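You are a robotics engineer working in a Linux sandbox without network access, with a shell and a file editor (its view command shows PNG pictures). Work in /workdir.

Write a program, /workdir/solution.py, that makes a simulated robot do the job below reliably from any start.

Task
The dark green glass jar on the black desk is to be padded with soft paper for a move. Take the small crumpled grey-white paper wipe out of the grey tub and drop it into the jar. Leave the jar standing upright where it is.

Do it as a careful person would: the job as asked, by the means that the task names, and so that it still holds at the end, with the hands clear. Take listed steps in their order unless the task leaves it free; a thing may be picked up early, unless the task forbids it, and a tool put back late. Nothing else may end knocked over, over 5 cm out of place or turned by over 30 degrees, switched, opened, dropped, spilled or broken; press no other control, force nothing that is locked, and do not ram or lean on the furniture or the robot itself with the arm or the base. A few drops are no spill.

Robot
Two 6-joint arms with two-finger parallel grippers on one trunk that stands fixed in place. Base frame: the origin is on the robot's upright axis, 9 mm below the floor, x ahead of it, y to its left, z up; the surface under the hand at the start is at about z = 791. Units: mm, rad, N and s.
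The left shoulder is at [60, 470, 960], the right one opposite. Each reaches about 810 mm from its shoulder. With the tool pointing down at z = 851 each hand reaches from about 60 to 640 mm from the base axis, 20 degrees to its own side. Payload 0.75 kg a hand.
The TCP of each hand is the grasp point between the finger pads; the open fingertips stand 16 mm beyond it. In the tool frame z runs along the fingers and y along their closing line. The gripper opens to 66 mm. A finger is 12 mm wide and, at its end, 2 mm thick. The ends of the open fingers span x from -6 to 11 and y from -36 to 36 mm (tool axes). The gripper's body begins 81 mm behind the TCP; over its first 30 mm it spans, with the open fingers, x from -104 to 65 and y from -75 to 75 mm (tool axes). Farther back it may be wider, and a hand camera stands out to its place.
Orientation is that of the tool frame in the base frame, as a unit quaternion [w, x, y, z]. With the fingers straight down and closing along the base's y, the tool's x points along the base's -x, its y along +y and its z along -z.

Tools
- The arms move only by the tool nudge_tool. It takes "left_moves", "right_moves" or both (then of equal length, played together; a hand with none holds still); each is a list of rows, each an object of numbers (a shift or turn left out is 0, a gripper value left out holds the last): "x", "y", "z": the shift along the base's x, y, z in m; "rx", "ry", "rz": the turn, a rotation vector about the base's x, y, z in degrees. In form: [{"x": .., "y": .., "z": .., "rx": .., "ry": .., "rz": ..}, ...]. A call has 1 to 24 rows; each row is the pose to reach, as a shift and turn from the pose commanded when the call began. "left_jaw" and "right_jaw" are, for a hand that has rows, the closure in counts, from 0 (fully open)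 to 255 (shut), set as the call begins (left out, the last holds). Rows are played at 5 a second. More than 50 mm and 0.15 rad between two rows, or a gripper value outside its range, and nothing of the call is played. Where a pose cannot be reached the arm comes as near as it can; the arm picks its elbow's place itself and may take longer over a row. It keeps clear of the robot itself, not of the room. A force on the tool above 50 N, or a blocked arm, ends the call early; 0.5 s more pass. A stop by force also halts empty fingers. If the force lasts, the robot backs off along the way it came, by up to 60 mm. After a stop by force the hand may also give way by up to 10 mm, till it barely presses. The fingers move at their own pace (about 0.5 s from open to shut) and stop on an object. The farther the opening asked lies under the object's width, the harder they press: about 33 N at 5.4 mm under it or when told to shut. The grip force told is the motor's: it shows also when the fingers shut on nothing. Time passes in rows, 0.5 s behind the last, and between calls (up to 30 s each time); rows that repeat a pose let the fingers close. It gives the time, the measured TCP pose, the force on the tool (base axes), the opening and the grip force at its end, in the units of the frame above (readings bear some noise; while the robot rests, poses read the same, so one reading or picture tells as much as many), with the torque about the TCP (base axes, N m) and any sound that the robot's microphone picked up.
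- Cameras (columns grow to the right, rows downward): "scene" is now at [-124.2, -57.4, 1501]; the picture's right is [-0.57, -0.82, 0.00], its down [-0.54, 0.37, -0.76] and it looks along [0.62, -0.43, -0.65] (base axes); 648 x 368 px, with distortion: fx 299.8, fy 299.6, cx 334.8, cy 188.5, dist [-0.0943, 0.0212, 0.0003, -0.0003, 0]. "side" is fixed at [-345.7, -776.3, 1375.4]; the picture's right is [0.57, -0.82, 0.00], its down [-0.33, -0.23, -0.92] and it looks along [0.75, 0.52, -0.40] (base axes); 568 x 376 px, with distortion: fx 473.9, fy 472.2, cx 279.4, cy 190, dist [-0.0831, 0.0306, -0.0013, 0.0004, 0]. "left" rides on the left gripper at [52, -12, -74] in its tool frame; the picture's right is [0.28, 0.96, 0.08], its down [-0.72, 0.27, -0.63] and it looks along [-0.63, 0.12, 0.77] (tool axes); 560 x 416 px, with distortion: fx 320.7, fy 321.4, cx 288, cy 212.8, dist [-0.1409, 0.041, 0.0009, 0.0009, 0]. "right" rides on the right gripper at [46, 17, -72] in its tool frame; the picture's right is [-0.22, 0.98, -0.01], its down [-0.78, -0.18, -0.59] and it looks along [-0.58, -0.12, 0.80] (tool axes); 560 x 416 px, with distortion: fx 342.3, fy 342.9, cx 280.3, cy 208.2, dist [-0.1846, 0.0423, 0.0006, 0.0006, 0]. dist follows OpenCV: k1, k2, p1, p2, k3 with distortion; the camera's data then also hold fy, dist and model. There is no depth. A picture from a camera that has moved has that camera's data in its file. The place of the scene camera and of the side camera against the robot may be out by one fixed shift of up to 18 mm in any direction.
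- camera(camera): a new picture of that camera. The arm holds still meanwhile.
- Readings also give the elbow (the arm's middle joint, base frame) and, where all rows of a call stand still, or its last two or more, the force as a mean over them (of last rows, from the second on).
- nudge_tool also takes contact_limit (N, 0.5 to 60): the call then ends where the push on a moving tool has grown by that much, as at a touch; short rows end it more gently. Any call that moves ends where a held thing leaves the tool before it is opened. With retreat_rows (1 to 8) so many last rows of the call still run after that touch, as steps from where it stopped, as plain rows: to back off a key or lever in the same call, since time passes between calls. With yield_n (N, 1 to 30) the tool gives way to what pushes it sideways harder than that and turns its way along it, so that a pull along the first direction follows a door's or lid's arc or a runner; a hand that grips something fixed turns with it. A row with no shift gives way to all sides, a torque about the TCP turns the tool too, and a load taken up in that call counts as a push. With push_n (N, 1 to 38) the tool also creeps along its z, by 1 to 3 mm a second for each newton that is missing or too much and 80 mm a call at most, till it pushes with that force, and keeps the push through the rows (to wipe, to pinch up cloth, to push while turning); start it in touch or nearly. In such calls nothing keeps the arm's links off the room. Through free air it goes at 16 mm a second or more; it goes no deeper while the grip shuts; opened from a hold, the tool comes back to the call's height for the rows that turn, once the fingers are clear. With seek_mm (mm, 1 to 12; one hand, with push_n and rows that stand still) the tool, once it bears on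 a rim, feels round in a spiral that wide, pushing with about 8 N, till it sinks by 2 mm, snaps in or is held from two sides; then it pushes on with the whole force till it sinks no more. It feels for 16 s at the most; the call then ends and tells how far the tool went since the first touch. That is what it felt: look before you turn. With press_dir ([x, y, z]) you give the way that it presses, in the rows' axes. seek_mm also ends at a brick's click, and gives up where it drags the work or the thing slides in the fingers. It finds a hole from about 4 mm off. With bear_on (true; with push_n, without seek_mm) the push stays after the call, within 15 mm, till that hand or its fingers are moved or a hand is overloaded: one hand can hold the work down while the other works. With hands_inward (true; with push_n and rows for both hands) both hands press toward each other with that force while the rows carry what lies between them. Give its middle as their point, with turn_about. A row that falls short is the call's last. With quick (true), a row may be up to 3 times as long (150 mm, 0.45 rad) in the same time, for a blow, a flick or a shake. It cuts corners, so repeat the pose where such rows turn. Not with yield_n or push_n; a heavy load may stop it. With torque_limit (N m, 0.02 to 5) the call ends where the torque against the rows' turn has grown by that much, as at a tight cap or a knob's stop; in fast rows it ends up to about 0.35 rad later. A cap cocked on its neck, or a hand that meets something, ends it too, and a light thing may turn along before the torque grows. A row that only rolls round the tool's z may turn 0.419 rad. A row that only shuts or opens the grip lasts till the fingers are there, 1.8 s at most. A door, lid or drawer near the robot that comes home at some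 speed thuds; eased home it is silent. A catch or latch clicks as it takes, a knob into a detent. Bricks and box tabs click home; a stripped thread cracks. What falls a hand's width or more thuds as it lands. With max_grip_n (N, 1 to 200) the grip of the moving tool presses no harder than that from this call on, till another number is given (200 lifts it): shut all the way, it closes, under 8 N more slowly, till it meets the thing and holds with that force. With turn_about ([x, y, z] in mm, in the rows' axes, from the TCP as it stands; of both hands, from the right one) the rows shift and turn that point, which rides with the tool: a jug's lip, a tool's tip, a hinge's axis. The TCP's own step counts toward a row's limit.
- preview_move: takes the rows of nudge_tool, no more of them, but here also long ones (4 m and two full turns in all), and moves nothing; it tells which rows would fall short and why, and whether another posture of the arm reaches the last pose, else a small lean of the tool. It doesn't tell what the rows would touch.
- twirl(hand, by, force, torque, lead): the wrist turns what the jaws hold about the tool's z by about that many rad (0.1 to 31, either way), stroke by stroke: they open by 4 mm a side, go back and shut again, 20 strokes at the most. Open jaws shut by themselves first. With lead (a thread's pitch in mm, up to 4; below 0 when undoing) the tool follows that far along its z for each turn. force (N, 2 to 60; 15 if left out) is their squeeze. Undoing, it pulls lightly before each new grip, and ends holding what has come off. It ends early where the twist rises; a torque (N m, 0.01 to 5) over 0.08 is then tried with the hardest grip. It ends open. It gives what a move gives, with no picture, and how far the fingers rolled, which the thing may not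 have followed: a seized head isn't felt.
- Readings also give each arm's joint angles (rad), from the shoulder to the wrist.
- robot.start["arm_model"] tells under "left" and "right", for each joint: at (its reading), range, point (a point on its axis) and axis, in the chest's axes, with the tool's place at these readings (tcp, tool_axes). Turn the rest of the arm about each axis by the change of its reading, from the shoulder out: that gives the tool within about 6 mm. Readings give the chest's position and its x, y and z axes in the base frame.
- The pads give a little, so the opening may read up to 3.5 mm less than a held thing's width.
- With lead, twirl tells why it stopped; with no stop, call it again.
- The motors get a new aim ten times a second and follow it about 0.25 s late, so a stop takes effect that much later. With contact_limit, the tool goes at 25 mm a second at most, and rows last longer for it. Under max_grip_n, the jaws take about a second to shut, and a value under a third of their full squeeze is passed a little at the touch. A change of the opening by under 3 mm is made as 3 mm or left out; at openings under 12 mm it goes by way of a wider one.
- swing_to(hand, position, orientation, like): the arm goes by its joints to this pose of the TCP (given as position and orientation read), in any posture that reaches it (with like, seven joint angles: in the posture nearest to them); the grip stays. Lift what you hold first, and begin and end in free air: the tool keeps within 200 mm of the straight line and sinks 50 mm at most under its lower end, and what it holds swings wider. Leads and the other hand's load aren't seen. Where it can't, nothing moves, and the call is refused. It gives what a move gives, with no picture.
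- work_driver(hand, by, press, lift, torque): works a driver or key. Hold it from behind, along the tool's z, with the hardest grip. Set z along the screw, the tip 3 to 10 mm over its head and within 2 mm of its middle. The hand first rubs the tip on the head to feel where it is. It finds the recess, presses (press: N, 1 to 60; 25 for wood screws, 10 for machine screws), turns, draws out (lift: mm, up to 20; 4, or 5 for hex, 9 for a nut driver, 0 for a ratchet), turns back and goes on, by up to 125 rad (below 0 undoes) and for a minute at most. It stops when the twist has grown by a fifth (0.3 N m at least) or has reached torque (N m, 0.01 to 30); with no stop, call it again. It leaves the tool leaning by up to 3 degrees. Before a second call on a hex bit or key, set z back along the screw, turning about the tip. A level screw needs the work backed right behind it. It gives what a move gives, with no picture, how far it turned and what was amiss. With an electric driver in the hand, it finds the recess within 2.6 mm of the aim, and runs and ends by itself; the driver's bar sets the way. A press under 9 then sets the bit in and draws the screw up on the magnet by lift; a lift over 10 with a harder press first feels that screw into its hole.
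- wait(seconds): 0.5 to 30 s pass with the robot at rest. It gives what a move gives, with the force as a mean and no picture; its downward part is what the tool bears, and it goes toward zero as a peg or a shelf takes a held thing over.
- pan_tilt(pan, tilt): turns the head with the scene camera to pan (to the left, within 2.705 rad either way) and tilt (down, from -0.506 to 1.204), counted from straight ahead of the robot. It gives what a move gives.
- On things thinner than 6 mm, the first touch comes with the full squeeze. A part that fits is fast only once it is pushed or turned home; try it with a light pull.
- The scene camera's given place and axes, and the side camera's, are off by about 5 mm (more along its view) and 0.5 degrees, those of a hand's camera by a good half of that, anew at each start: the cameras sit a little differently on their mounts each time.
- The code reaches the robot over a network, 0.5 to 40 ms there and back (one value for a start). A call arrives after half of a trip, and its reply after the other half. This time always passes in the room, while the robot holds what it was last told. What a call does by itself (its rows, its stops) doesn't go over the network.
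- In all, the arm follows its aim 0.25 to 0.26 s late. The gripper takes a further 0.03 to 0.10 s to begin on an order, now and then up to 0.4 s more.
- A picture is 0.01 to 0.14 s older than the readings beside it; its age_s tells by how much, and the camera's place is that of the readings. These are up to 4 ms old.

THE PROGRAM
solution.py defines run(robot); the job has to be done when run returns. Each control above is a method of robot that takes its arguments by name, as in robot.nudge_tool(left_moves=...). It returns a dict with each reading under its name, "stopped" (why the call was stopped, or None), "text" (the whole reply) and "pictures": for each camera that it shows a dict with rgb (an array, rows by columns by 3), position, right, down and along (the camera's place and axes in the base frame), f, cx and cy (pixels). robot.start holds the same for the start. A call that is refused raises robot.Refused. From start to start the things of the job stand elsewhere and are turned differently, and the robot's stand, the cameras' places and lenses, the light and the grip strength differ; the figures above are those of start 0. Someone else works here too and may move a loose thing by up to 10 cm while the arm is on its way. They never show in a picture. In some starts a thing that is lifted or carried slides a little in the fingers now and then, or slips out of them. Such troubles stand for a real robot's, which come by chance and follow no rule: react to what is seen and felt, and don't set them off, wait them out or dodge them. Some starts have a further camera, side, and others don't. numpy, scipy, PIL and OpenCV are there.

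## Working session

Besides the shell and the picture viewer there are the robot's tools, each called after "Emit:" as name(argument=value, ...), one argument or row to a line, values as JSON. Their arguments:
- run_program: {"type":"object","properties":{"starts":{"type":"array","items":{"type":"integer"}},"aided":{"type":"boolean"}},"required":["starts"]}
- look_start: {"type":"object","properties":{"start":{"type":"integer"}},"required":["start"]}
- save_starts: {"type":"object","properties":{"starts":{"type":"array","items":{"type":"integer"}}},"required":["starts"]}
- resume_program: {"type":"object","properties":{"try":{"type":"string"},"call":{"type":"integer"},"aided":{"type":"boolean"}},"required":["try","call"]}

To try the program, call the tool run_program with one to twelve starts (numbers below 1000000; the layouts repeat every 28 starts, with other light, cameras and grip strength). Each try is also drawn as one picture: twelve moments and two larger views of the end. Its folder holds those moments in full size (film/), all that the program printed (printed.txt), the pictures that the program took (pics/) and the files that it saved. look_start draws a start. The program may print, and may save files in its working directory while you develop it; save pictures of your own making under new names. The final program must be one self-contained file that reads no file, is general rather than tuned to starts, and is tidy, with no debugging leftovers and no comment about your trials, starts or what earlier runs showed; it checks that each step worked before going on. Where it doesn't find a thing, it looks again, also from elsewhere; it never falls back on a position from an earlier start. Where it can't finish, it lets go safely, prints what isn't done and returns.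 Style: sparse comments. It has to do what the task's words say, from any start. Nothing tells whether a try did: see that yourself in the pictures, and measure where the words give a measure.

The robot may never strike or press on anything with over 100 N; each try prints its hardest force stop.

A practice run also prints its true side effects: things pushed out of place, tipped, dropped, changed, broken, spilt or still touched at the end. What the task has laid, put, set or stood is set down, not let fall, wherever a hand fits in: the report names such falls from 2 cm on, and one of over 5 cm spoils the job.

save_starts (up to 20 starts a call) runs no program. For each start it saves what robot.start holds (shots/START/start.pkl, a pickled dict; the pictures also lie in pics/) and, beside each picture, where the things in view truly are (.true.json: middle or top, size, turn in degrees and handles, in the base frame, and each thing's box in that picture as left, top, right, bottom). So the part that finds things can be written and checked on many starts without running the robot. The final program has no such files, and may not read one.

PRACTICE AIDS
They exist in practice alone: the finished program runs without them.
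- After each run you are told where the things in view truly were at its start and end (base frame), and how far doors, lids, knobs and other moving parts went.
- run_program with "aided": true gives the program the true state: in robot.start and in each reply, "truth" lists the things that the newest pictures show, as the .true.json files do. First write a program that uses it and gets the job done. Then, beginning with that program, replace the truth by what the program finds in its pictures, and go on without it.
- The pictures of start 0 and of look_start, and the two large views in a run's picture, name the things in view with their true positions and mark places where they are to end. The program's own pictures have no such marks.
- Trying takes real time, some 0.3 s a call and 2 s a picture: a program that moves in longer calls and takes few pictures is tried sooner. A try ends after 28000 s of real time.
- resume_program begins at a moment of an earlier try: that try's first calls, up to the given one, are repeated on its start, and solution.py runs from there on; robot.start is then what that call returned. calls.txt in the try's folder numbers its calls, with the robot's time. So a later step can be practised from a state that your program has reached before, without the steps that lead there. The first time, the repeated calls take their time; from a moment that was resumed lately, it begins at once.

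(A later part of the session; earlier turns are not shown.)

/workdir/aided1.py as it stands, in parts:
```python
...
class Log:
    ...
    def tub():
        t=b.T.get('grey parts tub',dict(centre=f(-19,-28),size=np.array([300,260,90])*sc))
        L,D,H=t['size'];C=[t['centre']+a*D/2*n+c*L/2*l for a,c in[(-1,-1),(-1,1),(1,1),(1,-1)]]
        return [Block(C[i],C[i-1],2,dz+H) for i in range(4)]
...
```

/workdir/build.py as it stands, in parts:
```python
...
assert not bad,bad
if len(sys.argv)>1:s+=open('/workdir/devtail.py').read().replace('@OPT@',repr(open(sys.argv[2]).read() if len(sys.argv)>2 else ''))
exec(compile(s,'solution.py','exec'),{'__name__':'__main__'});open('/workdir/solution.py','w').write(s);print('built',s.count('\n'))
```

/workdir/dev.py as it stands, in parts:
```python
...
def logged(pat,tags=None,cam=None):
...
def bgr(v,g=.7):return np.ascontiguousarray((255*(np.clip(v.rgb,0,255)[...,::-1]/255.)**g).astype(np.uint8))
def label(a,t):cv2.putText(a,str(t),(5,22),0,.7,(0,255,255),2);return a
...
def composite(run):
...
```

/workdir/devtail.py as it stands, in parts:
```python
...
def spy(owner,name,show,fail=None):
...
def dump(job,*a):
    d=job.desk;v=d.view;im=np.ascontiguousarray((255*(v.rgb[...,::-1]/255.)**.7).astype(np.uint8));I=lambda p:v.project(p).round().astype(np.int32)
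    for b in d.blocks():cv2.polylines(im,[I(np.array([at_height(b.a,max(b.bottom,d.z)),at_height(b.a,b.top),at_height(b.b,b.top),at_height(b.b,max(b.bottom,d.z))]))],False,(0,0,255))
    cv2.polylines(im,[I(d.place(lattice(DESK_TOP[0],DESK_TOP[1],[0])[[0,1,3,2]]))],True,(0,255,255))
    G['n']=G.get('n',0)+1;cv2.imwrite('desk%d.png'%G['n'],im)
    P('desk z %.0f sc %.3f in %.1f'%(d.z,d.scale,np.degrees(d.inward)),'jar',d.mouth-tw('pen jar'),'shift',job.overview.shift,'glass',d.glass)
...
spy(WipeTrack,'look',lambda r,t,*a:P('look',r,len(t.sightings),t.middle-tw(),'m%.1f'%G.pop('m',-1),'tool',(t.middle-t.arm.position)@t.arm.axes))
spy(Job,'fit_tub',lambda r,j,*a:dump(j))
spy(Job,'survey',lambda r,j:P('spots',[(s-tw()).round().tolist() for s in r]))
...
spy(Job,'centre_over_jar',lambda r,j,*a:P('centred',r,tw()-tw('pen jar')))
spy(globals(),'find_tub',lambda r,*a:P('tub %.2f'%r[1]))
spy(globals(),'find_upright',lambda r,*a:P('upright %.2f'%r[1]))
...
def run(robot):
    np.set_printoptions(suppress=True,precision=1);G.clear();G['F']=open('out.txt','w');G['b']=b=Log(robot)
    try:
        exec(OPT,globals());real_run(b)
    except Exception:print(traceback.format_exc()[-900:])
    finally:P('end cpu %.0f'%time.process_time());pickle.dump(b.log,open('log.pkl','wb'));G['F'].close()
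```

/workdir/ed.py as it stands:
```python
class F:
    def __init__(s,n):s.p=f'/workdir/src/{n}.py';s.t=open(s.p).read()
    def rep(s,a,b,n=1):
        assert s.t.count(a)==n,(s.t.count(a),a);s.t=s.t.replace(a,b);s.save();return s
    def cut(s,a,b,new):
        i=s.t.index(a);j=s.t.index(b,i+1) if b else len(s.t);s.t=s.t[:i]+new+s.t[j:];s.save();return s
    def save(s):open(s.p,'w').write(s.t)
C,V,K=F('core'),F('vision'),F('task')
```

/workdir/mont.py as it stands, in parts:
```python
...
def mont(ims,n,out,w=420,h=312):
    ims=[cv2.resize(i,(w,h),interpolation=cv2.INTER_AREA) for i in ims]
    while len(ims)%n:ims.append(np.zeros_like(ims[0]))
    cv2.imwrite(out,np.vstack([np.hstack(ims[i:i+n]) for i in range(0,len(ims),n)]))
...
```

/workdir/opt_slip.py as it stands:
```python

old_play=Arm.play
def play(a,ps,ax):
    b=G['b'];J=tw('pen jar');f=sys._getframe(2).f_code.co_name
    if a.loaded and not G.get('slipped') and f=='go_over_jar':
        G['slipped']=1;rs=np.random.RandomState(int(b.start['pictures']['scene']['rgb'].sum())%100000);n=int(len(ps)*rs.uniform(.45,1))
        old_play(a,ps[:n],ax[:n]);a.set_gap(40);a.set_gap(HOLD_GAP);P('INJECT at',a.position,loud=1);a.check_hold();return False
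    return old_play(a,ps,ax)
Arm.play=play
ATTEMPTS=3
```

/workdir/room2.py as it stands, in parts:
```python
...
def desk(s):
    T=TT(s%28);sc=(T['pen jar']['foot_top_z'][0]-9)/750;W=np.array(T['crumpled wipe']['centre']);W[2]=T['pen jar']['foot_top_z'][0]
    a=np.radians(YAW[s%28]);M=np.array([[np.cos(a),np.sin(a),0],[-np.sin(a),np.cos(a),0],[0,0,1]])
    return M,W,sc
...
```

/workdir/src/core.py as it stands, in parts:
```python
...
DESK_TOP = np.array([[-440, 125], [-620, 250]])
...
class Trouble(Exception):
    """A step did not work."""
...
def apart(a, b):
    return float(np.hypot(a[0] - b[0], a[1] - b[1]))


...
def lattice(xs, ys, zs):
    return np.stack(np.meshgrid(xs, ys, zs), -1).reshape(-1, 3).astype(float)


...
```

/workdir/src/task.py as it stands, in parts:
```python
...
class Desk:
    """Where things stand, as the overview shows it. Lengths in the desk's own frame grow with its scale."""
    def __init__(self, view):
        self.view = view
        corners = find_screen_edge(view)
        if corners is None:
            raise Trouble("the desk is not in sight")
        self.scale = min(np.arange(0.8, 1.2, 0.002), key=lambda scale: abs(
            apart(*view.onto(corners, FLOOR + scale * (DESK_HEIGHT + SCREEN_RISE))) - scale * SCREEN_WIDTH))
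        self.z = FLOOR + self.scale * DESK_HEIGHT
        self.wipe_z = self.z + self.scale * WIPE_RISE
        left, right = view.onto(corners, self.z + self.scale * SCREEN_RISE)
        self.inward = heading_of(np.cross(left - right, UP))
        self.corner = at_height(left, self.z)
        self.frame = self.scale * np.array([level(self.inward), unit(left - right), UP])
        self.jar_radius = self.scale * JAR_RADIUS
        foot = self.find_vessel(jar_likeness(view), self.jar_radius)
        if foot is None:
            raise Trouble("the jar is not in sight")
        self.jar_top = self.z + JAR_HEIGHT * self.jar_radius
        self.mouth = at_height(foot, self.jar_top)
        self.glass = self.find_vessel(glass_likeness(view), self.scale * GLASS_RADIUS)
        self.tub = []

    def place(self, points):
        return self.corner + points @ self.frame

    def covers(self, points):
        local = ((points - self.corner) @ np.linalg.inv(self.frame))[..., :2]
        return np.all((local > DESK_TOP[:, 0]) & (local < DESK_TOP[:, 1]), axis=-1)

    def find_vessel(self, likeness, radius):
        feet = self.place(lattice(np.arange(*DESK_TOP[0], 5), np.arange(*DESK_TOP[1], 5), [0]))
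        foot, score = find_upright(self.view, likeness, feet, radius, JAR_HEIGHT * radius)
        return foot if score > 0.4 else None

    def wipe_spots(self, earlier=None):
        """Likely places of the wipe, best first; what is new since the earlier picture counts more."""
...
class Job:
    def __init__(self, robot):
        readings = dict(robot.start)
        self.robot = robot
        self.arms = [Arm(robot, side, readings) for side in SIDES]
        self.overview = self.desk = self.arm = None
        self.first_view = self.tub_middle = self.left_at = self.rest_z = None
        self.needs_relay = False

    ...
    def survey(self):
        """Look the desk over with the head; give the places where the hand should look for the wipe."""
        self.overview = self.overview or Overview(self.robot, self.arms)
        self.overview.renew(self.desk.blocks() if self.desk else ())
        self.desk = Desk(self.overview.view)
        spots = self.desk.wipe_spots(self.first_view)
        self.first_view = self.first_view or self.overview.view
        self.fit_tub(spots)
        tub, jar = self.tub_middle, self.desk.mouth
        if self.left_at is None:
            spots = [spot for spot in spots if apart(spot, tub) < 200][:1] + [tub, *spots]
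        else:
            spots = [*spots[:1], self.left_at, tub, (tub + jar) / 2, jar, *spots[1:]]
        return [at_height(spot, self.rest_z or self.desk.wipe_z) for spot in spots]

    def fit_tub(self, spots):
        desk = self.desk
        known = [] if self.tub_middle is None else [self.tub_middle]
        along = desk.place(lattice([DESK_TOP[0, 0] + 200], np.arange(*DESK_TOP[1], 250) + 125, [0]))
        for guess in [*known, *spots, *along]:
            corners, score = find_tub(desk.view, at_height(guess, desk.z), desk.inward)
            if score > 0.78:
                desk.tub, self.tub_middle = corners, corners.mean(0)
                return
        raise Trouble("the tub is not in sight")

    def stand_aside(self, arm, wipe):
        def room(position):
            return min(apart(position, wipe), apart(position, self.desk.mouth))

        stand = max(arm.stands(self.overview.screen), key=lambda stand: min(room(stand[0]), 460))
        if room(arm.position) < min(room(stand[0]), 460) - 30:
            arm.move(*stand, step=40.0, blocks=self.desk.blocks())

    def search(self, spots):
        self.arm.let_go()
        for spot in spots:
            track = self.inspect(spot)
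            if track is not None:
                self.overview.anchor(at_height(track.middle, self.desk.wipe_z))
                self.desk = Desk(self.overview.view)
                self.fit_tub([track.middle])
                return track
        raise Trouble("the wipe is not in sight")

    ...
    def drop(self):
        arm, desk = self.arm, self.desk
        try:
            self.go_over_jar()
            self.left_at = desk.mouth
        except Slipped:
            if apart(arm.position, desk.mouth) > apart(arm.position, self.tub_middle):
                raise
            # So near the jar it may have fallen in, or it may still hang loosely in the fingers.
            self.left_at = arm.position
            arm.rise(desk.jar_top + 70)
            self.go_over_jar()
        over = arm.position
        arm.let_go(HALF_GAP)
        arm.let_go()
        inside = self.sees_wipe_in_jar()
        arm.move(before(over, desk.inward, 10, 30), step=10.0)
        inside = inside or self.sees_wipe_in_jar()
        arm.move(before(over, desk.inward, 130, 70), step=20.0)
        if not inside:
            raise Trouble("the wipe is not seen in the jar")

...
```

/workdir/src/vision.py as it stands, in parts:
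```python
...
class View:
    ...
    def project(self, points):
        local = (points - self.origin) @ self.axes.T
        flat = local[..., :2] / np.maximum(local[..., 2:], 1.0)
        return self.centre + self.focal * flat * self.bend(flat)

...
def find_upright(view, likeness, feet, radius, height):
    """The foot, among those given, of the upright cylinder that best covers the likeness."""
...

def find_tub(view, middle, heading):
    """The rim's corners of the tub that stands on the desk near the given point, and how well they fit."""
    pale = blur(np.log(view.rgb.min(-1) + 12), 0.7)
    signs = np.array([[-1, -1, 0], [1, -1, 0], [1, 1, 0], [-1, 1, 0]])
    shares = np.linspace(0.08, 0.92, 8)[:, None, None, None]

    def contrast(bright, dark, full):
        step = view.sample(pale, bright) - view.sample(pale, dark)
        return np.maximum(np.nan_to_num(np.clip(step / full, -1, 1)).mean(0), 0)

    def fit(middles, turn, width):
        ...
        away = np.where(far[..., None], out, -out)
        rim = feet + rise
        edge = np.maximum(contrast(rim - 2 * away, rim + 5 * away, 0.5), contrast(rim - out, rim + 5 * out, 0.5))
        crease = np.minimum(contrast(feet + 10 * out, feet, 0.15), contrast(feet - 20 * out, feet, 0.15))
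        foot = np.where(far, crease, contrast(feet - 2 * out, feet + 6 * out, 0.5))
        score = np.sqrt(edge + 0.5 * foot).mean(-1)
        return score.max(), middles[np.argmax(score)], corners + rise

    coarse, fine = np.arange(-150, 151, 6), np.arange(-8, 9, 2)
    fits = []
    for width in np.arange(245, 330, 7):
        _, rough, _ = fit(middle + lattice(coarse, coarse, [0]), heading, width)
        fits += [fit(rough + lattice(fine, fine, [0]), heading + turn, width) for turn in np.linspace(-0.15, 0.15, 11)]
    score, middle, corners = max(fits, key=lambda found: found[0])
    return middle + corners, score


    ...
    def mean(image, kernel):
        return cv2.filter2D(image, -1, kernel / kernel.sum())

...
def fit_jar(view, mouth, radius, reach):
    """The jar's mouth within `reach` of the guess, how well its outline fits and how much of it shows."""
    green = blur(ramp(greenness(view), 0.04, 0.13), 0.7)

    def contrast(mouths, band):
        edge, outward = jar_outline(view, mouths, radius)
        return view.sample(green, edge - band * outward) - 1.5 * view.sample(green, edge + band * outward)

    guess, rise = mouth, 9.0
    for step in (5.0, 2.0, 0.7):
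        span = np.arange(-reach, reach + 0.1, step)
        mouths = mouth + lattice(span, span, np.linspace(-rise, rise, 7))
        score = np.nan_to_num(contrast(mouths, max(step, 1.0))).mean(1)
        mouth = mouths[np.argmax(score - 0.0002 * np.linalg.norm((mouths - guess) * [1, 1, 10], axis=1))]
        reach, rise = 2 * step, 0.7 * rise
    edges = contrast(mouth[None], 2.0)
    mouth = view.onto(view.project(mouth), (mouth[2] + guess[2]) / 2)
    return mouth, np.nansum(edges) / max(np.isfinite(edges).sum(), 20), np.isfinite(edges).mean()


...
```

Emit:
run_program(
  starts=[3,5,6,9,20,23],
  aided=true,
)

```text
start 3: the program ran to its end; ended at 47 s after 39 calls; force stops 0; side effects: none; picture: runs/016_start3/film.png
truly, at the start (base frame, mm): crumpled wipe middle [699.0, 328.0, 809.0]; pen jar middle [626.0, 671.0, 856.0], turned 133.0 degrees
truly, at the end (base frame, mm): crumpled wipe middle [613.0, 676.0, 813.0]; pen jar middle [626.0, 671.0, 856.0], turned 133.0 degrees; set list middle [429.0, 567.0, 792.0], its own corners [[250.0, 515.0, 792.0], [429.0, 380.0, 794.0], [609.0, 618.0, 792.0], [430.0, 753.0, 792.0]], 100% lying open; coiled data cable middle [667.0, 551.0, 795.0]; synthesizer high b key middle [279.0, 701.0, 902.0], turned to -0.0 degrees (shut 0.0, open 4.0); synthesizer high a sharp key middle [299.0, 744.0, 913.0], turned to -0.0 degrees (shut 0.0, open 4.0); synthesizer volume knob middle [336.0, 815.0, 954.0], turned to 0.0 degrees (shut 0.0, open 270.0); drinking glass middle [604.0, 853.0, 866.0], turned -67.0 degrees; synthesizer high a key middle [260.0, 717.0, 902.0], turned to -0.0 degrees (shut 0.0, open 4.0); synthesizer tempo knob middle [367.0, 864.0, 1000.0], turned to 0.0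 degrees (shut 0.0, open 270.0); synthesizer high g sharp key middle [280.0, 760.0, 913.0], turned to -0.0 degrees (shut 0.0, open 4.0); synthesizer high g key middle [240.0, 734.0, 902.0], turned to -0.0 degrees (shut 0.0, open 4.0); synthesizer high f sharp key middle [261.0, 777.0, 913.0], turned to -0.0 degrees (shut 0.0, open 4.0); orange patch cable source plug middle [389.0, 885.0, 1181.0], turned -41.0 degrees; grey parts tub middle [711.0, 294.0, 841.0], turned -40.0 degrees; synthesizer high f key middle [221.0, 751.0, 902.0], turned to -0.0 degrees (shut 0.0, open 4.0)
truly, parts that move: synthesizer high b key turns from 0 (shut) to 4 (open) degrees: -0 at the start, -0 to -0 on the way, -0 at the end; synthesizer high a key turns from 0 (shut) to 4 (open) degrees: -0 at the start, -0 to -0 on the way, -0 at the end; synthesizer high g key turns from 0 (shut) to 4 (open) degrees: -0 at the start, -0 to -0 on the way, -0 at the end; synthesizer high a sharp key turns from 0 (shut) to 4 (open) degrees: -0 at the start, -0 to -0 on the way, -0 at the end; synthesizer high f key turns from 0 (shut) to 4 (open) degrees: -0 at the start, -0 to -0 on the way, -0 at the end; synthesizer high g sharp key turns from 0 (shut) to 4 (open) degrees: -0 at the start, -0 to -0 on the way, -0 at the end; synthesizer high f sharp key turns from 0 (shut) to 4 (open) degrees: -0 at the start, -0 to -0 on the way, -0 at the end; synthesizer high e key turns from 0 (shut) to 4 (open) degrees: -0 at the start, -0 to -0 on the way, -0 at the end
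18 MOVED crumpled wipe [699.0, 328.0, 809.0] [697.0, 332.0, 810.0]
The wipe is in the jar.

start 5: the program ran to its end; ended at 46 s after 43 calls; force stops 0; side effects: none; picture: runs/016_start5/film.png
truly, at the start (base frame, mm): crumpled wipe middle [384.0, -132.0, 709.0]; pen jar middle [579.0, 109.0, 750.0], turned -95.0 degrees; grey parts tub middle [367.0, -160.0, 739.0], turned -87.0 degrees; synthesizer high b key middle [365.0, 360.0, 792.0], turned to -0.0 degrees (shut 0.0, open 4.0); synthesizer high a sharp key middle [405.0, 373.0, 801.0], turned to -0.0 degrees (shut 0.0, open 4.0); orange patch cable source plug middle [550.0, 403.0, 1039.0], turned -87.0 degrees; synthesizer high a key middle [363.0, 382.0, 792.0], turned to -0.0 degrees (shut 0.0, open 4.0); modular synth power switch middle [609.0, 352.0, 1036.0], turned to -0.0 degrees (shut 0.0, open 50.0); set list middle [372.0, 181.0, 694.0], its own corners [[228.0, 263.0, 693.0], [253.0, 66.0, 696.0], [516.0, 98.0, 694.0], [492.0, 296.0, 694.0]], 100% lying open; synthesizer volume knob middle [473.0, 394.0, 838.0], turned to 0.0 degrees (shut 0.0, open 270.0); synthesizer high g sharp key middle [404.0, 396.0, 801.0], turned to -0.0 degrees (shut 0.0, open 4.0); synthesizer high g key middle [362.0, 405.0, 792.0], turned to -0.0 degrees (shut 0.0, open 4.0); synthesizer tempo knob middle [523.0, 404.0, 878.0], turned to 0.0 degrees (shut 0.0, open 270.0); synthesizer high f sharp key middle [402.0, 418.0, 801.0], turned to -0.0 degrees (shut 0.0, open 4.0); synthesizer high f key middle [361.0, 427.0, 792.0], turned to -0.0 degrees (shut 0.0, open 4.0); synthesizer high e key middle [360.0, 450.0, 792.0], turned to -0.0 degrees (shut 0.0, open 4.0)
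truly, at the end (base frame, mm): crumpled wipe middle [584.0, 113.0, 717.0]; pen jar middle [579.0, 109.0, 750.0], turned -95.0 degrees; coiled data cable middle [505.0, 21.0, 696.0]; set list middle [372.0, 181.0, 694.0], its own corners [[228.0, 263.0, 693.0], [253.0, 66.0, 696.0], [516.0, 98.0, 694.0], [492.0, 296.0, 694.0]], 100% lying open; drinking glass middle [616.0, 211.0, 759.0], turned -73.0 degrees; synthesizer high b key middle [365.0, 360.0, 792.0], turned to -0.0 degrees (shut 0.0, open 4.0); synthesizer high a sharp key middle [405.0, 373.0, 801.0], turned to -0.0 degrees (shut 0.0, open 4.0); synthesizer volume knob middle [473.0, 394.0, 838.0], turned to 0.0 degrees (shut 0.0, open 270.0); synthesizer tempo knob middle [523.0, 404.0, 878.0], turned to 0.0 degrees (shut 0.0, open 270.0); synthesizer high a key middle [363.0, 382.0, 792.0], turned to -0.0 degrees (shut 0.0, open 4.0); synthesizer high g sharp key middle [404.0, 396.0, 801.0], turned to -0.0 degrees (shut 0.0, open 4.0); modular synth power switch middle [609.0, 352.0, 1036.0], turned to -0.0 degrees (shut 0.0, open 50.0); travel flask middle [408.0, -859.0, 1035.0], turned -87.0 degrees; synthesizer high g key middle [362.0, 405.0, 792.0], turned to -0.0 degrees (shut 0.0, open 4.0); grey parts tub middle [364.0, -158.0, 739.0], turned -88.0 degrees; synthesizer high f sharp key middle [402.0, 418.0, 801.0], turned to -0.0 degrees (shut 0.0, open 4.0)
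truly, parts that move: synthesizer high b key turns from 0 (shut) to 4 (open) degrees: -0 at the start, -0 to -0 on the way, -0 at the end; synthesizer high a sharp key turns from 0 (shut) to 4 (open) degrees: -0 at the start, -0 to -0 on the way, -0 at the end; synthesizer high a key turns from 0 (shut) to 4 (open) degrees: -0 at the start, -0 to -0 on the way, -0 at the end; modular synth power switch turns from 0 (shut) to 50 (open) degrees: -0 at the start, -0 to -0 on the way, -0 at the end; synthesizer volume knob turns from 0 (shut) to 270 (open) degrees: 0 at the start, 0 to 0 on the way, 0 at the end; synthesizer high g sharp key turns from 0 (shut) to 4 (open) degrees: -0 at the start, -0 to -0 on the way, -0 at the end; synthesizer high g key turns from 0 (shut) to 4 (open) degrees: -0 at the start, -0 to -0 on the way, -0 at the end; synthesizer tempo knob turns from 0 (shut) to 270 (open) degrees: 0 at the start, 0 to 0 on the way, 0 at the end
The wipe is in the jar.

start 6: the program ran to its end; ended at 49 s after 38 calls; force stops 0; side effects: none; picture: runs/016_start6/film.png
truly, at the start (base frame, mm): crumpled wipe middle [384.0, -50.0, 699.0]; pen jar middle [577.0, 232.0, 741.0], turned 114.0 degrees; orange patch cable source plug middle [532.0, 486.0, 1027.0], turned -86.0 degrees; synthesizer power switch middle [497.0, 452.0, 864.0], turned to -0.0 degrees (shut 0.0, open 50.0); synthesizer tempo knob middle [505.0, 487.0, 867.0], turned to 0.0 degrees (shut 0.0, open 270.0); green patch cable middle [570.0, 529.0, 1068.0]; modular synth pan knob middle [667.0, 428.0, 1020.0], turned to 135.0 degrees (shut 0.0, open 270.0); synthesizer volume knob middle [456.0, 476.0, 828.0], turned to 0.0 degrees (shut 0.0, open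 270.0); green patch cable source plug middle [527.0, 565.0, 1027.0], turned -86.0 degrees; synthesizer spread knob middle [502.0, 531.0, 867.0], turned to 270.0 degrees (shut 0.0, open 270.0); grey parts tub middle [368.0, -78.0, 726.0], turned -86.0 degrees; synthesizer high a sharp key middle [389.0, 455.0, 791.0], turned to -0.0 degrees (shut 0.0, open 4.0); modular synth step two knob middle [663.0, 494.0, 1020.0], turned to 135.0 degrees (shut 0.0, open 270.0); modular synth volume knob middle [694.0, 456.0, 1020.0], turned to 0.0 degrees (shut 0.0, open 270.0); synthesizer high b key middle [350.0, 441.0, 782.0], turned to -0.0 degrees (shut 0.0, open 4.0); synthesizer high g sharp key middle [387.0, 477.0, 791.0], turned to -0.0 degrees (shut 0.0, open 4.0)
truly, at the end (base frame, mm): crumpled wipe middle [580.0, 227.0, 708.0]; pen jar middle [577.0, 232.0, 741.0], turned 114.0 degrees; set list middle [359.0, 264.0, 686.0], its own corners [[216.0, 344.0, 685.0], [243.0, 149.0, 687.0], [502.0, 185.0, 685.0], [476.0, 379.0, 685.0]], 100% lying open; coiled data cable middle [491.0, 106.0, 687.0]; synthesizer volume knob middle [456.0, 476.0, 828.0], turned to 0.0 degrees (shut 0.0, open 270.0); synthesizer high a sharp key middle [389.0, 455.0, 791.0], turned to -0.0 degrees (shut 0.0, open 4.0); synthesizer high b key middle [350.0, 441.0, 782.0], turned to -0.0 degrees (shut 0.0, open 4.0); synthesizer tempo knob middle [505.0, 487.0, 867.0], turned to 0.0 degrees (shut 0.0, open 270.0); drinking glass middle [659.0, 318.0, 750.0], turned -115.0 degrees; synthesizer high g sharp key middle [387.0, 477.0, 791.0], turned to -0.0 degrees (shut 0.0, open 4.0); synthesizer high a key middle [348.0, 463.0, 782.0], turned to -0.0 degrees (shut 0.0, open 4.0);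 travel flask middle [408.0, -762.0, 1022.0], turned -86.0 degrees; synthesizer high f sharp key middle [386.0, 499.0, 791.0], turned to -0.0 degrees (shut 0.0, open 4.0); synthesizer high g key middle [347.0, 485.0, 782.0], turned to -0.0 degrees (shut 0.0, open 4.0); synthesizer spread knob middle [502.0, 531.0, 867.0], turned to 270.0 degrees (shut 0.0, open 270.0); synthesizer release knob middle [452.0, 534.0, 828.0], turned to 0.0 degrees (shut 0.0, open 270.0)
truly, parts that move: synthesizer power switch turns from 0 (shut) to 50 (open) degrees: -0 at the start, -0 to -0 on the way, -0 at the end; synthesizer tempo knob turns from 0 (shut) to 270 (open) degrees: 0 at the start, 0 to 0 on the way, 0 at the end; modular synth pan knob turns from 0 (shut) to 270 (open) degrees: 135 at the start, 135 to 135 on the way, 135 at the end; synthesizer volume knob turns from 0 (shut) to 270 (open) degrees: 0 at the start, 0 to 0 on the way, 0 at the end; synthesizer spread knob turns from 0 (shut) to 270 (open) degrees: 270 at the start, 270 to 270 on the way, 270 at the end; synthesizer high a sharp key turns from 0 (shut) to 4 (open) degrees: -0 at the start, -0 to -0 on the way, -0 at the end; modular synth step two knob turns from 0 (shut) to 270 (open) degrees: 135 at the start, 135 to 135 on the way, 135 at the end; modular synth volume knob turns from 0 (shut) to 270 (open) degrees: 0 at the start, 0 to 0 on the way, 0 at the end
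The wipe is in the jar.

start 9: the program ran to its end; ended at 48 s after 38 calls; force stops 0; side effects: none; picture: runs/016_start9/film.png
truly, at the start (base frame, mm): crumpled wipe middle [448.0, -67.0, 733.0]; pen jar middle [625.0, 211.0, 775.0], turned -12.0 degrees; grey parts tub middle [435.0, -93.0, 766.0], turned -83.0 degrees; synthesizer high b key middle [388.0, 444.0, 817.0], turned to -0.0 degrees (shut 0.0, open 4.0); synthesizer high a sharp key middle [428.0, 461.0, 827.0], turned to -0.0 degrees (shut 0.0, open 4.0); synthesizer high a key middle [385.0, 467.0, 817.0], turned to -0.0 degrees (shut 0.0, open 4.0); set list middle [408.0, 262.0, 717.0], its own corners [[255.0, 336.0, 717.0], [294.0, 136.0, 719.0], [561.0, 187.0, 717.0], [522.0, 387.0, 717.0]], 100% lying open; synthesizer high g sharp key middle [425.0, 484.0, 827.0], turned to -0.0 degrees (shut 0.0, open 4.0); synthesizer high g key middle [382.0, 490.0, 817.0], turned to -0.0 degrees (shut 0.0, open 4.0); synthesizer volume knob middle [496.0, 487.0, 865.0], turned to 0.0 degrees (shut 0.0, open 270.0); orange patch cable source plug middle [575.0, 501.0, 1071.0], turned -83.0 degrees; synthesizer high f sharp key middle [422.0, 507.0, 827.0], turned to -0.0 degrees (shut 0.0, open 4.0); synthesizer high f key middle [379.0, 513.0, 817.0], turned to -0.0 degrees (shut 0.0, open 4.0); synthesizer tempo knob middle [547.0, 501.0, 906.0], turned to 0.0 degrees (shut 0.0, open 270.0); synthesizer high e key middle [377.0, 536.0, 817.0], turned to -0.0 degrees (shut 0.0, open 4.0); computer mouse middle [434.0, -373.0, 735.0], turned -68.0 degrees
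truly, at the end (base frame, mm): crumpled wipe middle [615.0, 218.0, 741.0]; pen jar middle [625.0, 211.0, 775.0], turned -12.0 degrees; set list middle [408.0, 262.0, 717.0], its own corners [[255.0, 336.0, 717.0], [294.0, 136.0, 719.0], [561.0, 187.0, 717.0], [522.0, 387.0, 717.0]], 100% lying open; coiled data cable middle [554.0, 105.0, 719.0]; drinking glass middle [675.0, 319.0, 779.0], turned -67.0 degrees; synthesizer high a sharp key middle [428.0, 461.0, 827.0], turned to -0.0 degrees (shut 0.0, open 4.0); synthesizer high b key middle [388.0, 444.0, 817.0], turned to -0.0 degrees (shut 0.0, open 4.0); synthesizer volume knob middle [496.0, 487.0, 865.0], turned to 0.0 degrees (shut 0.0, open 270.0); synthesizer tempo knob middle [547.0, 501.0, 906.0], turned to 0.0 degrees (shut 0.0, open 270.0); synthesizer high a key middle [385.0, 467.0, 817.0], turned to -0.0 degrees (shut 0.0, open 4.0); synthesizer high g sharp key middle [425.0, 484.0, 827.0], turned to -0.0 degrees (shut 0.0, open 4.0); synthesizer high g key middle [382.0, 490.0, 817.0], turned to -0.0 degrees (shut 0.0, open 4.0); synthesizer high f sharp key middle [422.0, 507.0, 827.0], turned to -0.0 degrees (shut 0.0, open 4.0); orange patch cable source plug middle [575.0, 501.0, 1071.0], turned -83.0 degrees; synthesizer spread knob middle [541.0, 546.0, 906.0], turned to 270.0 degrees (shut 0.0, open 270.0); grey parts tub middle [435.0, -93.0, 766.0], turned -83.0 degrees
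truly, parts that move: synthesizer high b key turns from 0 (shut) to 4 (open) degrees: -0 at the start, -0 to -0 on the way, -0 at the end; synthesizer high a sharp key turns from 0 (shut) to 4 (open) degrees: -0 at the start, -0 to -0 on the way, -0 at the end; synthesizer high a key turns from 0 (shut) to 4 (open) degrees: -0 at the start, -0 to -0 on the way, -0 at the end; synthesizer high g sharp key turns from 0 (shut) to 4 (open) degrees: -0 at the start, -0 to -0 on the way, -0 at the end; synthesizer high g key turns from 0 (shut) to 4 (open) degrees: -0 at the start, -0 to -0 on the way, -0 at the end; synthesizer volume knob turns from 0 (shut) to 270 (open) degrees: 0 at the start, 0 to 0 on the way, 0 at the end; synthesizer high f sharp key turns from 0 (shut) to 4 (open) degrees: -0 at the start, -0 to -0 on the way, -0 at the end; synthesizer high f key turns from 0 (shut) to 4 (open) degrees: -0 at the start, -0 to -0 on the way, -0 at the end
The wipe is in the jar.

start 20: the program ran to its end; ended at 63 s after 51 calls; force stops 0; side effects: none; picture: runs/016_start20/film.png
truly, at the start (base frame, mm): crumpled wipe middle [454.0, -549.0, 794.0]; pen jar middle [690.0, -278.0, 843.0], turned 60.0 degrees; synthesizer low e key middle [547.0, 464.0, 890.0], turned to -0.0 degrees (shut 0.0, open 4.0); synthesizer low f key middle [545.0, 439.0, 890.0], turned to -0.0 degrees (shut 0.0, open 4.0); synthesizer low d key middle [550.0, 490.0, 890.0], turned to -0.0 degrees (shut 0.0, open 4.0); synthesizer low g key middle [543.0, 414.0, 890.0], turned to -0.0 degrees (shut 0.0, open 4.0); synthesizer low c key middle [552.0, 515.0, 890.0], turned to -0.0 degrees (shut 0.0, open 4.0); synthesizer low a key middle [540.0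, 389.0, 890.0], turned to -0.0 degrees (shut 0.0, open 4.0); synthesizer low b key middle [538.0, 363.0, 890.0], turned to -0.0 degrees (shut 0.0, open 4.0); synthesizer low d sharp key middle [594.0, 473.0, 900.0], turned to -0.0 degrees (shut 0.0, open 4.0); synthesizer low f sharp key middle [590.0, 422.0, 900.0], turned to -0.0 degrees (shut 0.0, open 4.0); synthesizer low c sharp key middle [597.0, 498.0, 900.0], turned to -0.0 degrees (shut 0.0, open 4.0); synthesizer mid c key middle [536.0, 338.0, 890.0], turned to -0.0 degrees (shut 0.0, open 4.0); synthesizer low g sharp key middle [587.0, 397.0, 900.0], turned to -0.0 degrees (shut 0.0, open 4.0); synthesizer mod wheel middle [566.0, 573.0, 888.0], turned to 0.0 degrees (shut 0.0, open 70.0); synthesizer low a sharp key middle [585.0, 372.0, 900.0], turned to -0.0 degrees (shut 0.0, open 4.0)
truly, at the end (base frame, mm): crumpled wipe middle [702.0, -281.0, 800.0]; pen jar middle [690.0, -278.0, 843.0], turned 60.0 degrees; synthesizer low e key middle [547.0, 464.0, 890.0], turned to -0.0 degrees (shut 0.0, open 4.0); synthesizer low f key middle [545.0, 439.0, 890.0], turned to -0.0 degrees (shut 0.0, open 4.0); synthesizer low d key middle [550.0, 490.0, 890.0], turned to -0.0 degrees (shut 0.0, open 4.0); synthesizer low g key middle [543.0, 414.0, 890.0], turned to -0.0 degrees (shut 0.0, open 4.0); synthesizer low c key middle [552.0, 515.0, 890.0], turned to -0.0 degrees (shut 0.0, open 4.0); synthesizer low a key middle [540.0, 389.0, 890.0], turned to -0.0 degrees (shut 0.0, open 4.0); set list middle [484.0, -191.0, 780.0], its own corners [[337.0, -75.0, 779.0], [332.0, -299.0, 781.0], [631.0, -306.0, 779.0], [636.0, -82.0, 779.0]], 100% lying open; coiled data cable middle [545.0, -385.0, 781.0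]; synthesizer low b key middle [538.0, 363.0, 890.0], turned to -0.0 degrees (shut 0.0, open 4.0); synthesizer low d sharp key middle [594.0, 473.0, 900.0], turned to -0.0 degrees (shut 0.0, open 4.0); synthesizer low f sharp key middle [590.0, 422.0, 900.0], turned to -0.0 degrees (shut 0.0, open 4.0); synthesizer low c sharp key middle [597.0, 498.0, 900.0], turned to -0.0 degrees (shut 0.0, open 4.0); synthesizer mid c key middle [536.0, 338.0, 890.0], turned to -0.0 degrees (shut 0.0, open 4.0); synthesizer low g sharp key middle [587.0, 397.0, 900.0], turned to -0.0 degrees (shut 0.0, open 4.0)
truly, parts that move: synthesizer low e key turns from 0 (shut) to 4 (open) degrees: -0 at the start, -0 to -0 on the way, -0 at the end; synthesizer low f key turns from 0 (shut) to 4 (open) degrees: -0 at the start, -0 to -0 on the way, -0 at the end; synthesizer low d key turns from 0 (shut) to 4 (open) degrees: -0 at the start, -0 to -0 on the way, -0 at the end; synthesizer low g key turns from 0 (shut) to 4 (open) degrees: -0 at the start, -0 to -0 on the way, -0 at the end; synthesizer low c key turns from 0 (shut) to 4 (open) degrees: -0 at the start, -0 to -0 on the way, -0 at the end; synthesizer low a key turns from 0 (shut) to 4 (open) degrees: -0 at the start, -0 to -0 on the way, -0 at the end; synthesizer low b key turns from 0 (shut) to 4 (open) degrees: -0 at the start, -0 to -0 on the way, -0 at the end; synthesizer low d sharp key turns from 0 (shut) to 4 (open) degrees: -0 at the start, -0 to -0 on the way, -0 at the end
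The wipe is in the jar.

start 23: the program ran to its end; ended at 45 s after 39 calls; force stops 0; side effects: none; picture: runs/016_start23/film.png
truly, at the start (base frame, mm): crumpled wipe middle [108.0, -947.0, 791.0]; pen jar middle [580.0, -894.0, 840.0], turned -31.0 degrees; bedside lamp middle [522.0, 722.0, 954.0], turned -40.0 degrees; electric guitar low-e peg middle [753.0, 348.0, 1059.0], turned to 165.6 degrees (shut 0.0, open 360.0); set list middle [335.0, -669.0, 777.0], its own corners [[280.0, -492.0, 776.0], [149.0, -672.0, 779.0], [390.0, -846.0, 777.0], [520.0, -666.0, 777.0]], 100% lying open; grey parts tub middle [75.0, -956.0, 821.0], turned -130.0 degrees; coiled data cable middle [345.0, -901.0, 779.0]; bedside lamp light switch middle [501.0, 698.0, 763.0], turned to 50.0 degrees (shut 0.0, open 50.0); balled sock middle [376.0, 681.0, 728.0]; synthesizer high b key middle [465.0, -517.0, 886.0], turned to -0.0 degrees (shut 0.0, open 4.0)
truly, at the end (base frame, mm): crumpled wipe middle [571.0, -898.0, 802.0]; pen jar middle [580.0, -894.0, 840.0], turned -31.0 degrees; drinking glass middle [542.0, -800.0, 841.0], turned -125.0 degrees; synthesizer tempo knob middle [629.0, -601.0, 983.0], turned to 0.0 degrees (shut 0.0, open 270.0); synthesizer volume knob middle [580.0, -571.0, 938.0], turned to 0.0 degrees (shut 0.0, open 270.0); modular synth pan knob middle [716.0, -776.0, 1155.0], turned to 135.0 degrees (shut 0.0, open 270.0); orange patch cable source plug middle [650.0, -623.0, 1163.0], turned -130.0 degrees; bedside lamp middle [522.0, 722.0, 954.0], turned -40.0 degrees; coiled data cable middle [345.0, -901.0, 779.0]; synthesizer high a sharp key middle [508.0, -536.0, 896.0], turned to -0.0 degrees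 (shut 0.0, open 4.0); green patch cable free plug middle [722.0, -680.0, 1163.0], turned -130.0 degrees; synthesizer spread knob middle [661.0, -562.0, 983.0], turned to 270.0 degrees (shut 0.0, open 270.0); modular synth volume knob middle [759.0, -773.0, 1155.0], turned to 0.0 degrees (shut 0.0, open 270.0); set list middle [335.0, -669.0, 777.0], its own corners [[280.0, -492.0, 776.0], [149.0, -672.0, 779.0], [390.0, -846.0, 777.0], [520.0, -666.0, 777.0]], 100% lying open; synthesizer high g sharp key middle [524.0, -517.0, 896.0], turned to -0.0 degrees (shut 0.0, open 4.0); synthesizer high b key middle [465.0, -517.0, 886.0], turned to -0.0 degrees (shut 0.0, open 4.0)
truly, parts that move: electric guitar low-e peg turns from 0 (shut) to 360 (open) degrees: 165.6 at the start, 165.6 to 165.6 on the way, 165.6 at the end; bedside lamp light switch turns from 0 (shut) to 50 (open) degrees: 50 at the start, 50 to 50 on the way, 50 at the end; synthesizer high b key turns from 0 (shut) to 4 (open) degrees: -0 at the start, -0 to -0 on the way, -0 at the end; synthesizer tempo knob turns from 0 (shut) to 270 (open) degrees: 0 at the start, 0 to 0 on the way, 0 at the end; modular synth pan knob turns from 0 (shut) to 270 (open) degrees: 135 at the start, 135 to 135 on the way, 135 at the end; synthesizer volume knob turns from 0 (shut) to 270 (open) degrees: 0 at the start, 0 to 0 on the way, 0 at the end; modular synth volume knob turns from 0 (shut) to 270 (open) degrees: 0 at the start, 0 to 0 on the way, 0 at the end; synthesizer spread knob turns from 0 (shut) to 270 (open) degrees: 270 at the start, 270 to 270 on the way, 270 at the end
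The wipe is in the jar.
```

```bash
cd /workdir && cat > brief.py <<'E'
import sys,glob,re
for f in sorted(glob.glob(f'runs/{sys.argv[1]}*/out.txt'),key=lambda f:int(f.split('start')[1].split('/')[0])):
    o=[];last='';J=[]
    for l in open(f):
        l=re.sub(r'\s+',' ',l).replace('[ ','[');w=l.split(' ')
        if w[1]=='look':last=l[l.index('['):].split(' tool')[0];o+=['LOOKFAIL']*(w[2]=='False')
        if w[1]=='pinch':o.append('pinch'+l.split('pinch')[1].strip().replace(' 66.0',''))
        if w[1]=='grip' and float(w[2])<20:o.append(f'{last} g{w[2]}:{w[3]}/{w[4]}');last=''
        if w[1]=='edge':o.append(f'e{w[2]}/{w[4]}')
        if w[1]=='release':o.append('rel'+l.split('release')[1].strip())
        if w[1]=='jar':J.append('%.0f'%(10*float(w[-2])*float(w[-3])))
        if w[1]=='centred':o.append('jar'+','.join(J)+' '+w[2][0]+l[l.index('['):].strip());J=[]
        if w[1]=='inside':o.append('in'+w[2])
        if w[1] in('TROUBLE','INJECT'):o.append('\n     '+l.strip()[:70])
    print(f.split('start')[1].split('/')[0],*o)
E
python brief.py 016; sed -i "s/f=sys._getframe(2).f_code.co_name/f=sys._getframe(3).f_code.co_name/" opt_slip.py; grep -c mv runs/016_start20/out.txt; head -12 runs/016_start20/out.txt | cut -c1-130
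```

```text
3 pinch[-12. 20. 0.] clr 43 [-2.8 3.5 -4.2] m3.0 g11.0:9.8/4.3 e23.5/0.80 rel[50. 36. 180.] clr 66 e11.0/0.64 jar6,4,5,5 T[3. 4. 17.] in0.79
5 pinch[-72. 38. 0.] clr 11 [1. -7.7 -1.5] m0.8 g11.0:11.2/3.1 e21.0/0.66 rel[4. 36. 180.] clr 43 e20.0/0.54 jar5,3,4,3,5,5 T[-4. 3. 33.] in0.96
6 pinch[-59. 16. 0.] clr 35 [-8.6 -7.3 -2.2] m1.5 g11.0:9.9/2.8 e16.0/0.81 rel[-8. 36. 180.] clr 33 e15.5/0.67 jar6,3,3,0 T[3. 3. 13.] in1.00
9 pinch[-54. 25. 0.] clr 43 [0.4 2.5 -6.5] m1.0 g11.0:11.4/2.6 e18.0/0.84 rel[7. 36. 180.] clr 45 e17.5/0.67 jar9,5,5,3 T[-2. 4. 24.] in0.82
20 LOOKFAIL LOOKFAIL LOOKFAIL pinch[-11. 10. 0.] clr 184 [-1.2 0.4 -3.6] m2.5 g11.0:12.6/4.3 e14.5/0.83 rel[-5. 36. 180.] clr 53 e15.0/0.54 jar8,5,5,2 T[-2. 0. 22.] in0.94
23 pinch[-83. 10. 0.] clr 44 [2.8 12.2 -1.2] m0.9 g11.0:11.3/2.2 e22.0/0.79 rel[-63. 39. -156.] clr 23 e22.5/0.57 jar7,5,3,2 T[-4. 5. 31.] in0.70
22
3   mv r [ 186.1 -624.8 1100. ] err [-0.1  2.9  2.9] F10 g 65.9 0.1 
3 upright 0.78
3 upright 1.00
3 tub 0.83
3 desk z 779 sc 1.026 in -5.1 jar [34.  12.1 -1.7] shift [0. 0. 0.] glass [ 793.9 -174.2  778.5]
3 spots [[11.0, 513.0, -0.0], [-71.0, 647.0, -0.0], [11.0, 513.0, -0.0], [25.0, 16.0, -0.0]]
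10   mv r [ 373.5  -85.3 1003.6] err [ -0.2  -1.6 -10.4] F22 g 65.9 0.0 
10 look False 0 [ 10.6 512.6  -0.4] m-1.0 tool [-89.  -31.  204.6]
12   mv r [ 296.3   15.4 1003.6] err [-1.   1.7 -1.9] F28 g 65.9 0.1 
12 look False 0 [-71.4 646.6  -0.4] m-1.0 tool [-90.1 -36.8 219. ]
14   mv r [ 373.5  -85.3 1003.6] err [-0.7 -1.1 -0.6] F24 g 65.9 0.1 
14 look False 0 [ 10.6 512.6  -0.4] m-1.0 tool [-92.9 -33.7 212.1]
```

```bash
cd /workdir && grep -E " jar |centred" runs/016_start6/out.txt | cut -c1-80; cat > v10.py <<'E'
exec(open('dev.py').read())
ims=[cv2.imread('runs/016_start20/desk1.png')]
for r,t,sl in(('016_start6','centre_over_jar',slice(-2,None)),('016_start23','centre_over_jar',slice(-1,None)),('016_start23','sees_wipe_in_jar',slice(1)),('016_start3','look_for_jar',slice(1,2))):
    ims+=[label(bgr(View(p)),s) for s,tag,c,p,T,rd in logged(r,[t],'hand')][sl]
mont(ims,3,'pics/m.png',520,350)
E
python v10.py
```

```text
6 desk z 684 sc 0.900 in 4.1 jar [ 5.   1.7 -2.8] shift [0. 0. 0.] glass [669.8 
16 desk z 684 sc 0.900 in 4.2 jar [-2.7 -8.  -2.8] shift [-7.7 -9.7  0. ] glass 
38 jar [ -0.8 -11.3  -1.9] 0.88 0.64
40 jar [  1.1 -11.4   2.6] 0.94 0.29
41 jar [  1.5 -12.   -2.7] 0.96 0.35
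42 jar [  0.5 -13.1   0. ] 0.35 0.14
42 centred True [ 3.  3. 13.]
```

View /workdir/pics/m.png

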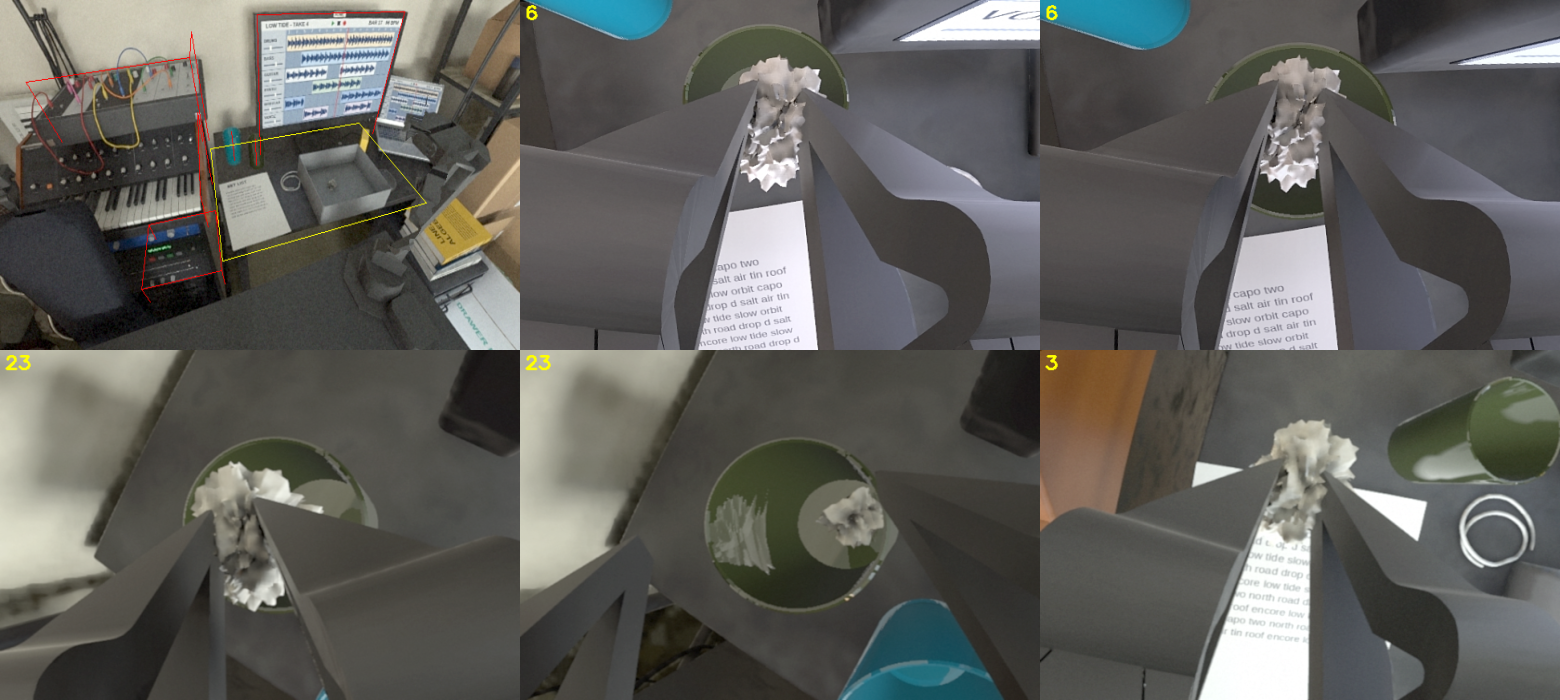

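```bash
cd /workdir && python - <<'E'
from ed import *
V.rep('''def find_tub(view, middle, heading):
    """The rim's corners of the tub that stands on the desk near the given point, and how well they fit."""''','''def find_tub(view, places, heading):
    """The rim's corners of the tub that stands at about one of the places, and how well they fit."""''')
V.rep('''    coarse, fine = np.arange(-150, 151, 6), np.arange(-8, 9, 2)
''','''    nearby = lattice(np.arange(-8, 9, 2), np.arange(-8, 9, 2), [0])
''')
V.rep('''fit(middle + lattice(coarse, coarse, [0]), heading, width)''','fit(places, heading, width)')
V.rep('''fit(rough + lattice(fine, fine, [0]), heading + turn''','fit(rough + nearby, heading + turn')
V.rep('''    for step in (5.0, 2.0, 0.7):''','''    for step in (min(reach / 10, 5.0), 2.0, 0.7):''')
K.cut('    def fit_tub(self, spots):','    def stand_aside','')
K.rep('''        self.fit_tub(spots)
''','')
K.rep('''                self.fit_tub([track.middle])
''','')
K.rep('''        self.tub = []
''','''        self.tub, fit = find_tub(view, self.grid(6, margin=100), self.inward)
        if fit < 0.75:
            raise Trouble("the tub is not in sight")
        self.tub_middle = self.tub.mean(0)
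''')
K.rep('''    def covers(self, points):''','''    def grid(self, step, margin=0):
        return self.place(lattice(*(np.arange(low + margin, high - margin, step) for low, high in DESK_TOP), [0]))

    def covers(self, points):''')
K.rep('''        feet = self.place(lattice(np.arange(*DESK_TOP[0], 5), np.arange(*DESK_TOP[1], 5), [0]))
        foot, score = find_upright(self.view, likeness, feet, radius''','''        foot, score = find_upright(self.view, likeness, self.grid(5), radius''')
K.rep('self.first_view = self.tub_middle = self.left_at','self.first_view = self.left_at')
K.rep('tub, jar = self.tub_middle,','tub, jar = self.desk.tub_middle,')
K.rep('apart(arm.position, self.tub_middle)','apart(arm.position, desk.tub_middle)')
t=open('devtail.py').read()
t=t.replace("spy(Job,'fit_tub',lambda r,j,*a:dump(j))","spy(Job,'survey',lambda r,j,*a:dump(j));spy(Job,'search',lambda r,j,*a:dump(j))")
open('devtail.py','w').write(t)
E
cat > v11.py <<'E'
exec(open('dev.py').read())
from multiprocessing import Pool
def one(run):
    try:o,T=composite(run)
    except Exception as e:return run,'replay',repr(e)[:40]
    s=int(run.split('start')[1]);T={**TT(s%28),**T};R={};f=find_tub
    def g(*a):r=f(*a);R['s']=r[1];return r
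    globals()['find_tub']=g;t=time.process_time()
    try:d=Desk(o.view)
    except Trouble as e:return run,e,R
    finally:globals()['find_tub']=f
    W=np.array(T['crumpled wipe']['centre']);sp=d.wipe_spots()
    return run[4:].replace('start',''),'%.2f'%R['s'],((d.tub_middle-W)@d.frame.T)[:2].round(),'%.1fs'%(time.process_time()-t),[int(apart(x,W)) for x in sp]
runs=sorted({f.split('/')[1].split('start')[1]:f.split('/')[1] for f in sorted(glob.glob('runs/%s/log.pkl'%sys.argv[1]))}.values())
for r in Pool(6).map(one,runs):print(*r)
E
nproc; OMP_NUM_THREADS=1 python v11.py '01[2-9]*'
```

```text
2
17 0.88 [ -6. -35.] 3.5s [16]
19 1.01 [  4. -20.] 3.5s [19, 442]
13 0.96 [  1. -48.] 3.6s [26]
15 1.04 [  3. -24.] 3.6s [19, 530, 332]
2 1.14 [-25. -21.] 3.5s [8]
26 1.12 [-21. -35.] 3.5s [4, 418, 316]
27 0.95 [  0. -18.] 3.7s [13]
4 0.95 [-16. -50.] 3.7s [15, 464]
7 0.94 [ -6. -26.] 3.7s [8]
0 0.91 [ 10. -22.] 3.7s [33]
1 1.08 [-16. -32.] 3.8s [4, 306, 281]
10 0.92 [-13. -18.] 3.8s [5, 292, 301]
18 1.02 [-12. -19.] 3.7s [2, 226, 253]
25 0.93 [ -9. -26.] 3.7s [2, 290]
8 0.90 [-41. 390.] 3.7s [19, 323, 168]
20 0.92 [  9. -24.] 3.7s [512, 29]
23 0.98 [  2. -41.] 3.7s [18, 494]
3 0.91 [  3. -48.] 3.7s [29]
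5 0.90 [ -3. -32.] 3.5s [7]
6 0.94 [-10. -23.] 3.5s [3]
9 1.00 [  2. -22.] 3.5s [15, 310]
```

```bash
cd /workdir && cat > v12.py <<'E'
exec(open('dev.py').read())
ims=[]
for run in('015_start8','016_start3','016_start23','012_start17','016_start5','015_start0'):
    o,T=composite(run);d=Desk(o.view);v=o.view;im=cv2.resize(bgr(v),None,fx=2,fy=2,interpolation=cv2.INTER_CUBIC)
    cv2.polylines(im,[(2*v.project(d.tub)).astype(np.int32)],True,(0,0,255));c=(2*v.project(d.place(np.r_[DESK_TOP.mean(1)-[60,0],0]))).astype(int)
    ims.append(label(cv2.getRectSubPix(im,(560,320),tuple(map(float,c))),run[9:]))
mont(ims,3,'pics/m.png',560,320)
E
python v12.py
```

```text
(no output)
```

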